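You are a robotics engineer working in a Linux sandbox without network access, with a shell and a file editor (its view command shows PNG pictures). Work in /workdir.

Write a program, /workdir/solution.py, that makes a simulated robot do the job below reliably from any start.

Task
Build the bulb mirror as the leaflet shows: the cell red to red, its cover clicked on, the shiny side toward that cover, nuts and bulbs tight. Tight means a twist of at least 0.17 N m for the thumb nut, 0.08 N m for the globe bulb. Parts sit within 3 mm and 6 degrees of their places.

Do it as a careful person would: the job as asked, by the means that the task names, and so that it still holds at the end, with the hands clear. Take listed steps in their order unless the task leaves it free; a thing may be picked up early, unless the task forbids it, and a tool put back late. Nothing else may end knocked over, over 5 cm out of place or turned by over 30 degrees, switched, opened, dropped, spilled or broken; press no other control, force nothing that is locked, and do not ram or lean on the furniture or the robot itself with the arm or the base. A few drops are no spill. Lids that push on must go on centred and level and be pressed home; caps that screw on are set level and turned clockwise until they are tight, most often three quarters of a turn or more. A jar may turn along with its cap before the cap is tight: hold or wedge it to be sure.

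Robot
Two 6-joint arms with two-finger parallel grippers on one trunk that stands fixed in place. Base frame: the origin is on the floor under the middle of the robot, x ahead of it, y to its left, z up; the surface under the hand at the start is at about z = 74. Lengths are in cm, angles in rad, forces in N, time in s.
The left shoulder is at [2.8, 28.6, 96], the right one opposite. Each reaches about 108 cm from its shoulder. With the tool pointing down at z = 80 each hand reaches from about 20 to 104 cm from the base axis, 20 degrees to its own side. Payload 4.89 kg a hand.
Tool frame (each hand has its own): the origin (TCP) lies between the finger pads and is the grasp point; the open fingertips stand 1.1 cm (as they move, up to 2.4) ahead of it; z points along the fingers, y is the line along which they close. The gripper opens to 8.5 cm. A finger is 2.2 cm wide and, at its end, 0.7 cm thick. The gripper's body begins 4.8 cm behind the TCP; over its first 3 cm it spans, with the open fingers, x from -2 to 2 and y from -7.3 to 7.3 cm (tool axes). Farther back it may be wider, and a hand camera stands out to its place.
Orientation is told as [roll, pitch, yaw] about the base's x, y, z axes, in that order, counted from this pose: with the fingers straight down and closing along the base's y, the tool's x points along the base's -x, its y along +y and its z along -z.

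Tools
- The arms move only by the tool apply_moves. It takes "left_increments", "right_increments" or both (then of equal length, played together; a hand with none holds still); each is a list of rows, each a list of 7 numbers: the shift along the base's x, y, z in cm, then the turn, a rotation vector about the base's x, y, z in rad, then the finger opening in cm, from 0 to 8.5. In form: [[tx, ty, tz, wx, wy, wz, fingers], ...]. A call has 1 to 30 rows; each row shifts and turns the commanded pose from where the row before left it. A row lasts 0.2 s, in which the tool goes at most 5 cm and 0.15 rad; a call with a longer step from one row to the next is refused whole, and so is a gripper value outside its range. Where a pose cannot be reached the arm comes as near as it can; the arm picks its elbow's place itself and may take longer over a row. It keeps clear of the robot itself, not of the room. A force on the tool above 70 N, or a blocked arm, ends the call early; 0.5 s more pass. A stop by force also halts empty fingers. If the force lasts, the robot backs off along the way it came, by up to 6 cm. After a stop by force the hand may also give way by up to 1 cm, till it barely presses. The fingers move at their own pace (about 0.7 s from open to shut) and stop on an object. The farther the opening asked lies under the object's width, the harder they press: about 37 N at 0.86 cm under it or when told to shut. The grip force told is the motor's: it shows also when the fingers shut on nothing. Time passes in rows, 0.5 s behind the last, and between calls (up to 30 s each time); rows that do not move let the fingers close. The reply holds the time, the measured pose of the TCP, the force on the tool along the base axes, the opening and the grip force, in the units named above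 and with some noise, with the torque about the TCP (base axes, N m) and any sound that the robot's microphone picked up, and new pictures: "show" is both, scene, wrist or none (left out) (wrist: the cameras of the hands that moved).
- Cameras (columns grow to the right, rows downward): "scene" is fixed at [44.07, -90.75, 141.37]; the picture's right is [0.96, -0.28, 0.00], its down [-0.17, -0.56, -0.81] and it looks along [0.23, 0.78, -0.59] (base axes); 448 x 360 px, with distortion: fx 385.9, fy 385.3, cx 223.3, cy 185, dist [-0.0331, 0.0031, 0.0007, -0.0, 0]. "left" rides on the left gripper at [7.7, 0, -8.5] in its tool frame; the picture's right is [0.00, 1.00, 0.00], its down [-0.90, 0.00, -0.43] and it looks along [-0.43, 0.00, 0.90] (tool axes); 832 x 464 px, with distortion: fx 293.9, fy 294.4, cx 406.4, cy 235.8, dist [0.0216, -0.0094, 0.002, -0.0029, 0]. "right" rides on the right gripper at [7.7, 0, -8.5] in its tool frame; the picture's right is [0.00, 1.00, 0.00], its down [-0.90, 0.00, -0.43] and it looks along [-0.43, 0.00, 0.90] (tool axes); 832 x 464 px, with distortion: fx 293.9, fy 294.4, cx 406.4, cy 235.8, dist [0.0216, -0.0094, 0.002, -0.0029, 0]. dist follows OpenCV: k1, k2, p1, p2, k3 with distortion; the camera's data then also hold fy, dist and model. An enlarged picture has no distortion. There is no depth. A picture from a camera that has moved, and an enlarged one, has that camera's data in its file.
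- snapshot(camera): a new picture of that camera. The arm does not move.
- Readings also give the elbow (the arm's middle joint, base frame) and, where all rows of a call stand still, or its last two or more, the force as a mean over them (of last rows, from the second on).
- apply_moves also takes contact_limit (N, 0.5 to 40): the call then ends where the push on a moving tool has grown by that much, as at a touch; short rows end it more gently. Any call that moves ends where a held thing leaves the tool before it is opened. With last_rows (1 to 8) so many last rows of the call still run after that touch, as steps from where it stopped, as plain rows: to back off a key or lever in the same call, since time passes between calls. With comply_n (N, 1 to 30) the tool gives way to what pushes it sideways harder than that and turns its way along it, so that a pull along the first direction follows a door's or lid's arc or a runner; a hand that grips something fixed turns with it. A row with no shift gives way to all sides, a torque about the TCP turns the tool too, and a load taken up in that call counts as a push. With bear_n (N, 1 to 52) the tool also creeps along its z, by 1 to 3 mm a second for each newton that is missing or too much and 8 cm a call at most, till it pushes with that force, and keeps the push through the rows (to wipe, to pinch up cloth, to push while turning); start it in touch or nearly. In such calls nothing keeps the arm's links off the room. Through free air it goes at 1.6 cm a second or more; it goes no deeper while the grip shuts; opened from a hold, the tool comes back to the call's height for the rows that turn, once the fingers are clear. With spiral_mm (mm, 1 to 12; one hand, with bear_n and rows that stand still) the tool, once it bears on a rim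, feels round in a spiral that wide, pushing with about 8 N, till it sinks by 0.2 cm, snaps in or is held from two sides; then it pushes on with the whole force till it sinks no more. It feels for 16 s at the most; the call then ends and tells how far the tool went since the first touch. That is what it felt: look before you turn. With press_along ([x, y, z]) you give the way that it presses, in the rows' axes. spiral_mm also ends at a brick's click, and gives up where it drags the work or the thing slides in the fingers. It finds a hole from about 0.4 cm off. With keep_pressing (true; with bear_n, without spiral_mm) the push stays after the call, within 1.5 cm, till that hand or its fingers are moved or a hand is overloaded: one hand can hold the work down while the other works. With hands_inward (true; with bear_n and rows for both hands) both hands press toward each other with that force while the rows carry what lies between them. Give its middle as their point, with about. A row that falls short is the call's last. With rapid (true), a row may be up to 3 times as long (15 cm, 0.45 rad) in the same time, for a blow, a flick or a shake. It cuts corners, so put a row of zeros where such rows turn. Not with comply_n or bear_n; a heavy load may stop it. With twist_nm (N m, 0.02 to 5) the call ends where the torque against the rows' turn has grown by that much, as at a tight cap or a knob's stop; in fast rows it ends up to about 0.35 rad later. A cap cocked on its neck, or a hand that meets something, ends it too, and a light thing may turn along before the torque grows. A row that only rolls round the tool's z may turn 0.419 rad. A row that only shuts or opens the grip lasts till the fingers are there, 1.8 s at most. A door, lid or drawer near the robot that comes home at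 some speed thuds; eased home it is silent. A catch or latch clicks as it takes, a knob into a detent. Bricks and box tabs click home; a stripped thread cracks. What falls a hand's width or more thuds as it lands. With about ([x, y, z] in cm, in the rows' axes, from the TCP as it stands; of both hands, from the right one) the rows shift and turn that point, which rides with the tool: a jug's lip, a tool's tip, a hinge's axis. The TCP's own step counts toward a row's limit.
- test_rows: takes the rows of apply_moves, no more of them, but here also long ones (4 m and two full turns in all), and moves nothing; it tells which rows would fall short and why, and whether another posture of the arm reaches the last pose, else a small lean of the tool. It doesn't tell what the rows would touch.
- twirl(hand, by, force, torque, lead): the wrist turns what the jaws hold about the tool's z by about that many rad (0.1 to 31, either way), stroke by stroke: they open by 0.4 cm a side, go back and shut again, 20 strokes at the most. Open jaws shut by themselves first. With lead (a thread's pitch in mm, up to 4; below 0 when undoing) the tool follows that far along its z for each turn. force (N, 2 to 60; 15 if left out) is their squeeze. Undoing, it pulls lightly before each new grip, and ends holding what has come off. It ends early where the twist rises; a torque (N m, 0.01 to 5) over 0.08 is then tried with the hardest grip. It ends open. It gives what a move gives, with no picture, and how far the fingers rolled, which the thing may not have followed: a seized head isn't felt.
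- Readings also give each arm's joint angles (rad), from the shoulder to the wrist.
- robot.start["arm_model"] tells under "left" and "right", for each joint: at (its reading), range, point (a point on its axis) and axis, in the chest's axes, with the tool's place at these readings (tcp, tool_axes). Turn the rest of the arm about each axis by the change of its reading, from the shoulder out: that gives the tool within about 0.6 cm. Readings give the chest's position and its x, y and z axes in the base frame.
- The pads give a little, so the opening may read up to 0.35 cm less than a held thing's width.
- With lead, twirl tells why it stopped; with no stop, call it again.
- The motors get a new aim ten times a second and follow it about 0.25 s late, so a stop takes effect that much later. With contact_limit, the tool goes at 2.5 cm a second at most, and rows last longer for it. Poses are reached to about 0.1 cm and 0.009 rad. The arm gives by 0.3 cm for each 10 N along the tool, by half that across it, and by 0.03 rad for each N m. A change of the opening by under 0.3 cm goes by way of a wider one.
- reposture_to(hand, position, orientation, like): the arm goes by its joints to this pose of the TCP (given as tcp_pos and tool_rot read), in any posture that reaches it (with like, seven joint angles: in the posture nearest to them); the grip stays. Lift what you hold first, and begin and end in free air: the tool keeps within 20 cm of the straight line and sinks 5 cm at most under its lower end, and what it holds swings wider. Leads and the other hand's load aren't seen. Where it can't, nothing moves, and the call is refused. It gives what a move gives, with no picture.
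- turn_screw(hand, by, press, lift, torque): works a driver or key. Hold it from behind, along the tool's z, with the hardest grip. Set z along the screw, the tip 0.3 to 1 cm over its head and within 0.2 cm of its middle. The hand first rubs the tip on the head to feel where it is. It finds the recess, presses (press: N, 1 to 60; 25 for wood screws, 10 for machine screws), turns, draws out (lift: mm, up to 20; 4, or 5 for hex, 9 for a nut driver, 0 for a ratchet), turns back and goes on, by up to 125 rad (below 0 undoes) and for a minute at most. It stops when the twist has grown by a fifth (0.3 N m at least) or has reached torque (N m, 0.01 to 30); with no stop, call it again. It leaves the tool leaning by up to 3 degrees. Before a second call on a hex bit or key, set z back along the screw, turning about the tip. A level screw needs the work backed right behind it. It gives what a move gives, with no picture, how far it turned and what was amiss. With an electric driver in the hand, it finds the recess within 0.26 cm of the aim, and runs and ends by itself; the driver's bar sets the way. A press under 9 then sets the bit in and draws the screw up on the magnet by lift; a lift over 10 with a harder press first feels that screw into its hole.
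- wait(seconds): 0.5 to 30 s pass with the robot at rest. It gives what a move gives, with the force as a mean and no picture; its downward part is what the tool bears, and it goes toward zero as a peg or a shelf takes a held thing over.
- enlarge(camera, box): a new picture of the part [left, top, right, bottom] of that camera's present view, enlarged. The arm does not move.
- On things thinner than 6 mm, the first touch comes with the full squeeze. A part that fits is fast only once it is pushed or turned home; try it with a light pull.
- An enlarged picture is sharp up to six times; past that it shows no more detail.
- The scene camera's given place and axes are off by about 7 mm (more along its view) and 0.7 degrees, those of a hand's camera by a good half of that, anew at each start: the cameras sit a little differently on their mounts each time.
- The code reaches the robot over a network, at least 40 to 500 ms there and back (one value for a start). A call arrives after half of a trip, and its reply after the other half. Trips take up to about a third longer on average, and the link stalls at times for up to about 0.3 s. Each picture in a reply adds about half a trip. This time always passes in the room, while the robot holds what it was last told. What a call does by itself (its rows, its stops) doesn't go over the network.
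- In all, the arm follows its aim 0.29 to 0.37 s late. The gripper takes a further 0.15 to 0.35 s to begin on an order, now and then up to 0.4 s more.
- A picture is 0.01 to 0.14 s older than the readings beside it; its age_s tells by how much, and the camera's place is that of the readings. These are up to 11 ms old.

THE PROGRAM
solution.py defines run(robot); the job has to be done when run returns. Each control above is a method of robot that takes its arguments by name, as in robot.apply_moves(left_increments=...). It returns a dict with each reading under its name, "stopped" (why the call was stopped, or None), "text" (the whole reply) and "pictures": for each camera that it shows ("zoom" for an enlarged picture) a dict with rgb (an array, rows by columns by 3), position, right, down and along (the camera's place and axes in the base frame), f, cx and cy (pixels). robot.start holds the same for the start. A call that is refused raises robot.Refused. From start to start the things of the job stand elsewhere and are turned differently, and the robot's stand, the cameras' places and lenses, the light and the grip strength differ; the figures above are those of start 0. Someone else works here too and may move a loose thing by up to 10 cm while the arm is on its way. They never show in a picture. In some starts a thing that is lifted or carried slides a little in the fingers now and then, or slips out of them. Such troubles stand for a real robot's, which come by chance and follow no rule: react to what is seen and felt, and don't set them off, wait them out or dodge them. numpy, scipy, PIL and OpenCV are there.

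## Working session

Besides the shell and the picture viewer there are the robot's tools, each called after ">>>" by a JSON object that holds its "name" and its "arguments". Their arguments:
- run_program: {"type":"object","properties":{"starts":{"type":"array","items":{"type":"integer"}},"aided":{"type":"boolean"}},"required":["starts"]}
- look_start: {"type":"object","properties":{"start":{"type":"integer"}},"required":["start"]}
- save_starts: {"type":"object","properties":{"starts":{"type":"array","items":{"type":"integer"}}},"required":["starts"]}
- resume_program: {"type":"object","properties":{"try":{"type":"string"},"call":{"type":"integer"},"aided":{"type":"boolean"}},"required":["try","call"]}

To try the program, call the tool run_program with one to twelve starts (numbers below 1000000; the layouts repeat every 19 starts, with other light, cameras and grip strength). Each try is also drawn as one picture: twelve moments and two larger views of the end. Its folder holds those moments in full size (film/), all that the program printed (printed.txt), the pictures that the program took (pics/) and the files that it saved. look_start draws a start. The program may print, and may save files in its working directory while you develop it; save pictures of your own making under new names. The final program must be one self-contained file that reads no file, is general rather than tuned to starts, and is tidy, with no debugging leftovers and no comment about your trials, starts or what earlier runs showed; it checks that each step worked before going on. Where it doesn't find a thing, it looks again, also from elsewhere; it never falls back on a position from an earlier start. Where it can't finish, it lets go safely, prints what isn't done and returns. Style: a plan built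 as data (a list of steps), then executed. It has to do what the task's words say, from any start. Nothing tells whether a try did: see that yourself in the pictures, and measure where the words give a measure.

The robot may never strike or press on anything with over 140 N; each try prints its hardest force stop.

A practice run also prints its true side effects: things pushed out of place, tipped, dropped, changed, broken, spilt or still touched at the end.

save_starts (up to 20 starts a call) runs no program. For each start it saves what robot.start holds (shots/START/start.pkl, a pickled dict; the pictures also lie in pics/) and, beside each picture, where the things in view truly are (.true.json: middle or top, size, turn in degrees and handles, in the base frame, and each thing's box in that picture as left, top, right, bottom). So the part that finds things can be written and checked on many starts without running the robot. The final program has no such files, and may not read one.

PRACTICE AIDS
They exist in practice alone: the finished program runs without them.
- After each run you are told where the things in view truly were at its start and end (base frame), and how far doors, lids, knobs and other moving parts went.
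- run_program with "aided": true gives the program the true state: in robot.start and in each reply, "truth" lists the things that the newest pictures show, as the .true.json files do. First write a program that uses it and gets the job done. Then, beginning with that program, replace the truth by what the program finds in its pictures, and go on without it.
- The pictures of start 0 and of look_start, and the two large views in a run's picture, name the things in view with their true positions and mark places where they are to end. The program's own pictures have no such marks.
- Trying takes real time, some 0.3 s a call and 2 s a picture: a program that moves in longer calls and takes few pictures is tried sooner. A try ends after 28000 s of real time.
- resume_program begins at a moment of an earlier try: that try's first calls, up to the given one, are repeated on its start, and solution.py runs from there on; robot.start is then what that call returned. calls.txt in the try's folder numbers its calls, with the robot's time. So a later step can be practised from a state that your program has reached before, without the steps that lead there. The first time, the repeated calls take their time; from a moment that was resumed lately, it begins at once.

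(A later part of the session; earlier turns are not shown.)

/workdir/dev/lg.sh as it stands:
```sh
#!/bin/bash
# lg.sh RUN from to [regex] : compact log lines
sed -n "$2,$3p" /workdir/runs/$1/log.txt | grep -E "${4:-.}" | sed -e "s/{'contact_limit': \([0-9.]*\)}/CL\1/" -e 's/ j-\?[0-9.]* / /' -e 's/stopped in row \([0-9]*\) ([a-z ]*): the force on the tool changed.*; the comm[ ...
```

View /workdir/tmp/a.png

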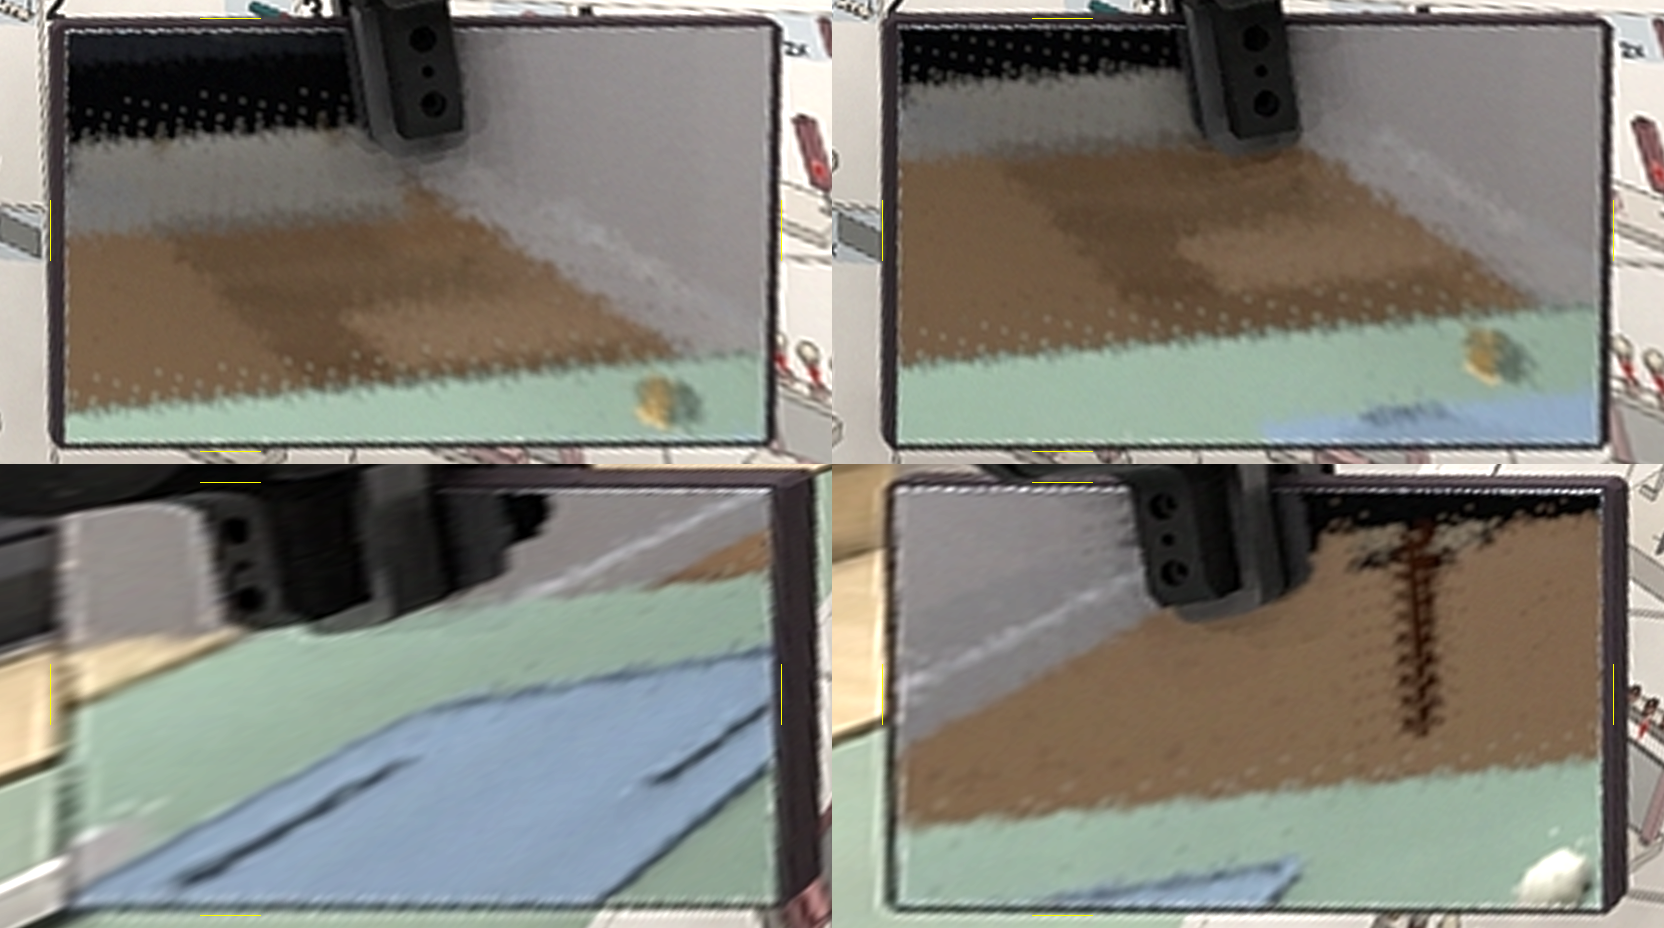

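```bash
cd /workdir/dev; cat ed.py; cat fake.py
```

```text
def sub(f,a,b,n=1):
    f='/workdir/src/'+f if '/' not in f else f
    s=open(f).read(); assert s.count(a)>=1,(f,a[:60]); assert n==0 or s.count(a)==n,(f,a[:60],s.count(a)); open(f,'w').write(s.replace(a,b))
def cut(f,a,z,b):
    f='/workdir/src/'+f if '/' not in f else f
    s=open(f).read(); i=s.index(a); j=s.index(z,i) if z else len(s); open(f,'w').write(s[:i]+b+s[j:])
"logic test: kinematic robot, perfect vision"
from t_post import *
import cur,traceback
def scene_of(s):
    f=f'/workdir/tmp/full{s}.pkl'; K={k.name:k for k in vars(cur).values() if isinstance(k,Kind)}
    if not os.path.exists(f'/workdir/runs/009_start{s}'):
        NAMES['mirror panel']=PANEL; T=[]
        for u in truth(s):
            k=NAMES[u['name']]; c=np.array(u['centre']); R=turned(EZ,u['yaw'])
            if k is LEAFLET: t=Thing(k,frame(c)@R@frame([0,-9.65,-13.3])@turned(EX,-30))
            else:
                t=Thing(k,R@k.rests[0] if k is CELL else R); sk=t.skin(); t.pose=shifted(t.pose,c-(sk.min(0)+sk.max(0))/2)
            T.append(t)
        x=min(t.skin()[:,0].min() for t in T)-3; return np.array([x,-70.]),np.array([x+82,70.]),T
    if not os.path.exists(f):
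        V,S,A=prep(s)
        for anyhow in (False,True):
          for kind,n in((COVER,1),(PANEL,1),(POST,2),(BAR,1),(CELL,1),(BULB,3),(NUT,2)):
            n-=sum(p.kind is kind for p in S.loose)
            if n: S.find_parts(kind,A,n,anyhow)
        pickle.dump((S.low,S.high,[(t.kind.name,t.pose) for t in S.things]),open(f,'wb'))
    low,high,T=pickle.load(open(f,'rb')); return low,high,[Thing(K[n],p) for n,p in T]
class Fake:
    class Refused(Exception): pass
    def __init__(s,n):
        s.start=pickle.load(open(f'/workdir/shots/{n}/start.pkl','rb')); s.r=dict(s.start); s.t=0; s.calls=s.pics=0; s.turned={}
    def bind(s,b): s.b=b; s.pose={h.side:h.pose for h in b.hands}
    def out(s,**k):
        for h,p in s.pose.items():
            s.r[h+'_tcp_pos']=p[:3,3].round(2); s.r[h+'_tool_rot']=Rotation.from_matrix(p[:3,:3]@DOWN).as_euler('xyz').round(3)
        s.calls+=1; return {**s.r,'stopped':None,**k}
    def snapshot(s,camera):
        h=[h for h in s.b.hands if h.side==camera][0]; c=s.pose[camera]@h.mount; s.pics+=1; s.t+=.5
        p=dict(s.start['pictures'][camera],position=c[:3,3],right=c[:3,0],down=c[:3,1],along=c[:3,2]); return s.out(pictures={camera:p,'zoom':p})
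    def enlarge(s,camera,box):
        assert 0<=box[0]<box[2]<=832 and 0<=box[1]<box[3]<=464,box
        return s.snapshot(camera)
    def wait(s,seconds): s.t+=seconds; return s.out()
    def apply_moves(s,contact_limit=None,twist_nm=None,**k):
        (name,rows),=[(a,b) for a,b in k.items() if a.endswith('ments')]; side=name.split('_')[0]; h=[h for h in s.b.hands if h.side==side][0]; rows=np.array(rows); assert 1<=len(rows)<=30
        P=[]; p=s.pose[side]; stop=None; sc=s.b.scene; s.t+=.9
        for r in rows:
            lim=.419 if norm(np.cross(r[3:6],p[:3,2]))<.01 else .15
            if norm(r[:3])>5 or norm(r[3:6])>lim or not 0<=r[6]<=8.5: print('REFUSED',r); raise s.Refused(str(r))
            p=frame(p[:3,3]+r[:3],rot(r[3:6])@p[:3,:3]); s.t+=.2
            if h.load and contact_limit and r[2]<0:
                t=Thing(h.load.kind,p@h.held); floor=t.skin()[:,2].min()-TABLE
                for st in PLAN:
                    seat=s.b.seats(st)[0]
                    if st.kind is t.kind and norm(Thing(t.kind,seat).middle[:2]-t.middle[:2])<1: floor=t.middle[2]-Thing(t.kind,seat).middle[2]
                if floor<0: p=shifted(p,-floor*EZ); stop='contact'
            if twist_nm:
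                key=len(sc.built); s.turned[key]=s.turned.get(key,0)-r[5]; th=sc.built[-1].kind.thread
                if s.turned[key]>th.start/th.pitch*6.283: stop='twist'
            P.append(p)
            if stop: break
        s.pose[side]=p; P=np.array(P); j,ok=h.arm.solve(P)
        if not ok.all() or np.abs(j[:,5]).max()>3.05 or np.abs(np.diff(j,axis=0)).max(initial=0)>.6: print('  !! reach',side,ok.mean(),np.abs(j[:,5]).max())
        near=[t for t in sc.things if t.kind.holds and min(norm(carry(t.pose@a,o.point)-carry(p,[0,0,1.6])) for o in t.kind.holds for a in t.kind.alike[:2])<1.5]
        room=min(hand_room(s.b.scene.obstacles(near+[h.load])+Solids(h.other.bulk()),P,rows[-1,6] if not h.load else h.hold.width).min(),1) if len(P)>1 and norm(rows[:,:6]).max()>0 else 1
        if room<-.05: print('  !! room',side,round(room,2),p[:3,3],[f.name for f in traceback.extract_stack()][-7:-3])
        w=rows[-1,6]; f=0
        for t in near+[h.load]*bool(h.load):
            o=max(t.kind.holds,key=lambda o:abs(t.pose[:3,o.across]@p[:3,1]))
            if w<o.width: w,f=o.width-.03,10
        s.r[side+'_grip_width']=w; s.r[side+'_finger_force']=f; s.r[side+'_moment']=[0,0,.3*bool(twist_nm and stop)] if twist_nm else s.r[side+'_moment']
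        return s.out(stopped=stop)
def test(n):
    low,high,T=scene_of(n); robot=Fake(n); print('=====',n,len(T))
    cur.fit=lambda *a,**k:Fit(np.eye(4),100,100,1); cur.edge_tally=lambda *a:(100,100); cur.calibrate=lambda *a:None; Camera.balance=lambda *a:None
    def table(s,v): s.low,s.high=low,high
    def furn(s,a): s.furniture=s.furniture or [t for t in T if t.kind in(LEAFLET,BULB_TRAY,FRAME_TRAY)]
    def foot(s,a): s.built=s.built or [t for t in T if t.kind is FOOT]; return True
    def parts(b,a): b.scene.loose=[t for t in T if t.kind.holds and t not in b.scene.built]
    Scene.find_table,Scene.find_furniture,Scene.find_foot,Builder.find_parts=table,furn,foot,parts; Scene.chart=lambda s,v:None
    def init(b,r): INIT(b,r); r.bind(b)
    def plan(sc,hands,part,*a):
        t0=time.time(); g=PG(sc,hands,part,*a)
        print(f'  grasp {part.kind.name}',g and f'{g.hand.side} cost {g.cost:.2f} hold{part.kind.holds.index(g.hold)} open {g.opening:.1f} lean {lean(part.pose@g.tool):.2f}/{lean(g.target@g.tool):.2f}',f'{time.time()-t0:.1f}s t={robot.t:.0f} calls {robot.calls} pics {robot.pics} cpu {time.time()-T0:.0f}'); return g
    Builder.__init__=init; cur.plan_grasp=plan; T0=time.time(); cur.print=lambda m:m.startswith('Done') or print(m)
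    try: run(robot)
    except Exception: traceback.print_exc()
    print(f'end t={robot.t:.0f} calls {robot.calls} pics {robot.pics} cpu {time.time()-T0:.0f}')
INIT,PG=Builder.__init__,plan_grasp
if __name__=='__main__':
    if sys.argv[1]=='prep':
        for n in map(int,sys.argv[2:]):
            T=scene_of(n)[2]; tr=truth(n); NAMES['mirror panel']=PANEL; o=''
            for t in T[4:]:
                sk=t.skin(); c=(sk.min(0)+sk.max(0))/2; d=min([norm(u['centre']-c) for u in tr if NAMES[u['name']] is t.kind]+[99])
                if d>.6: o+=f' {t.kind.name} {d:.1f}'
            print(n,len(T),o,flush=True)
    else:
        for n in map(int,sys.argv[1:]): test(n)
```

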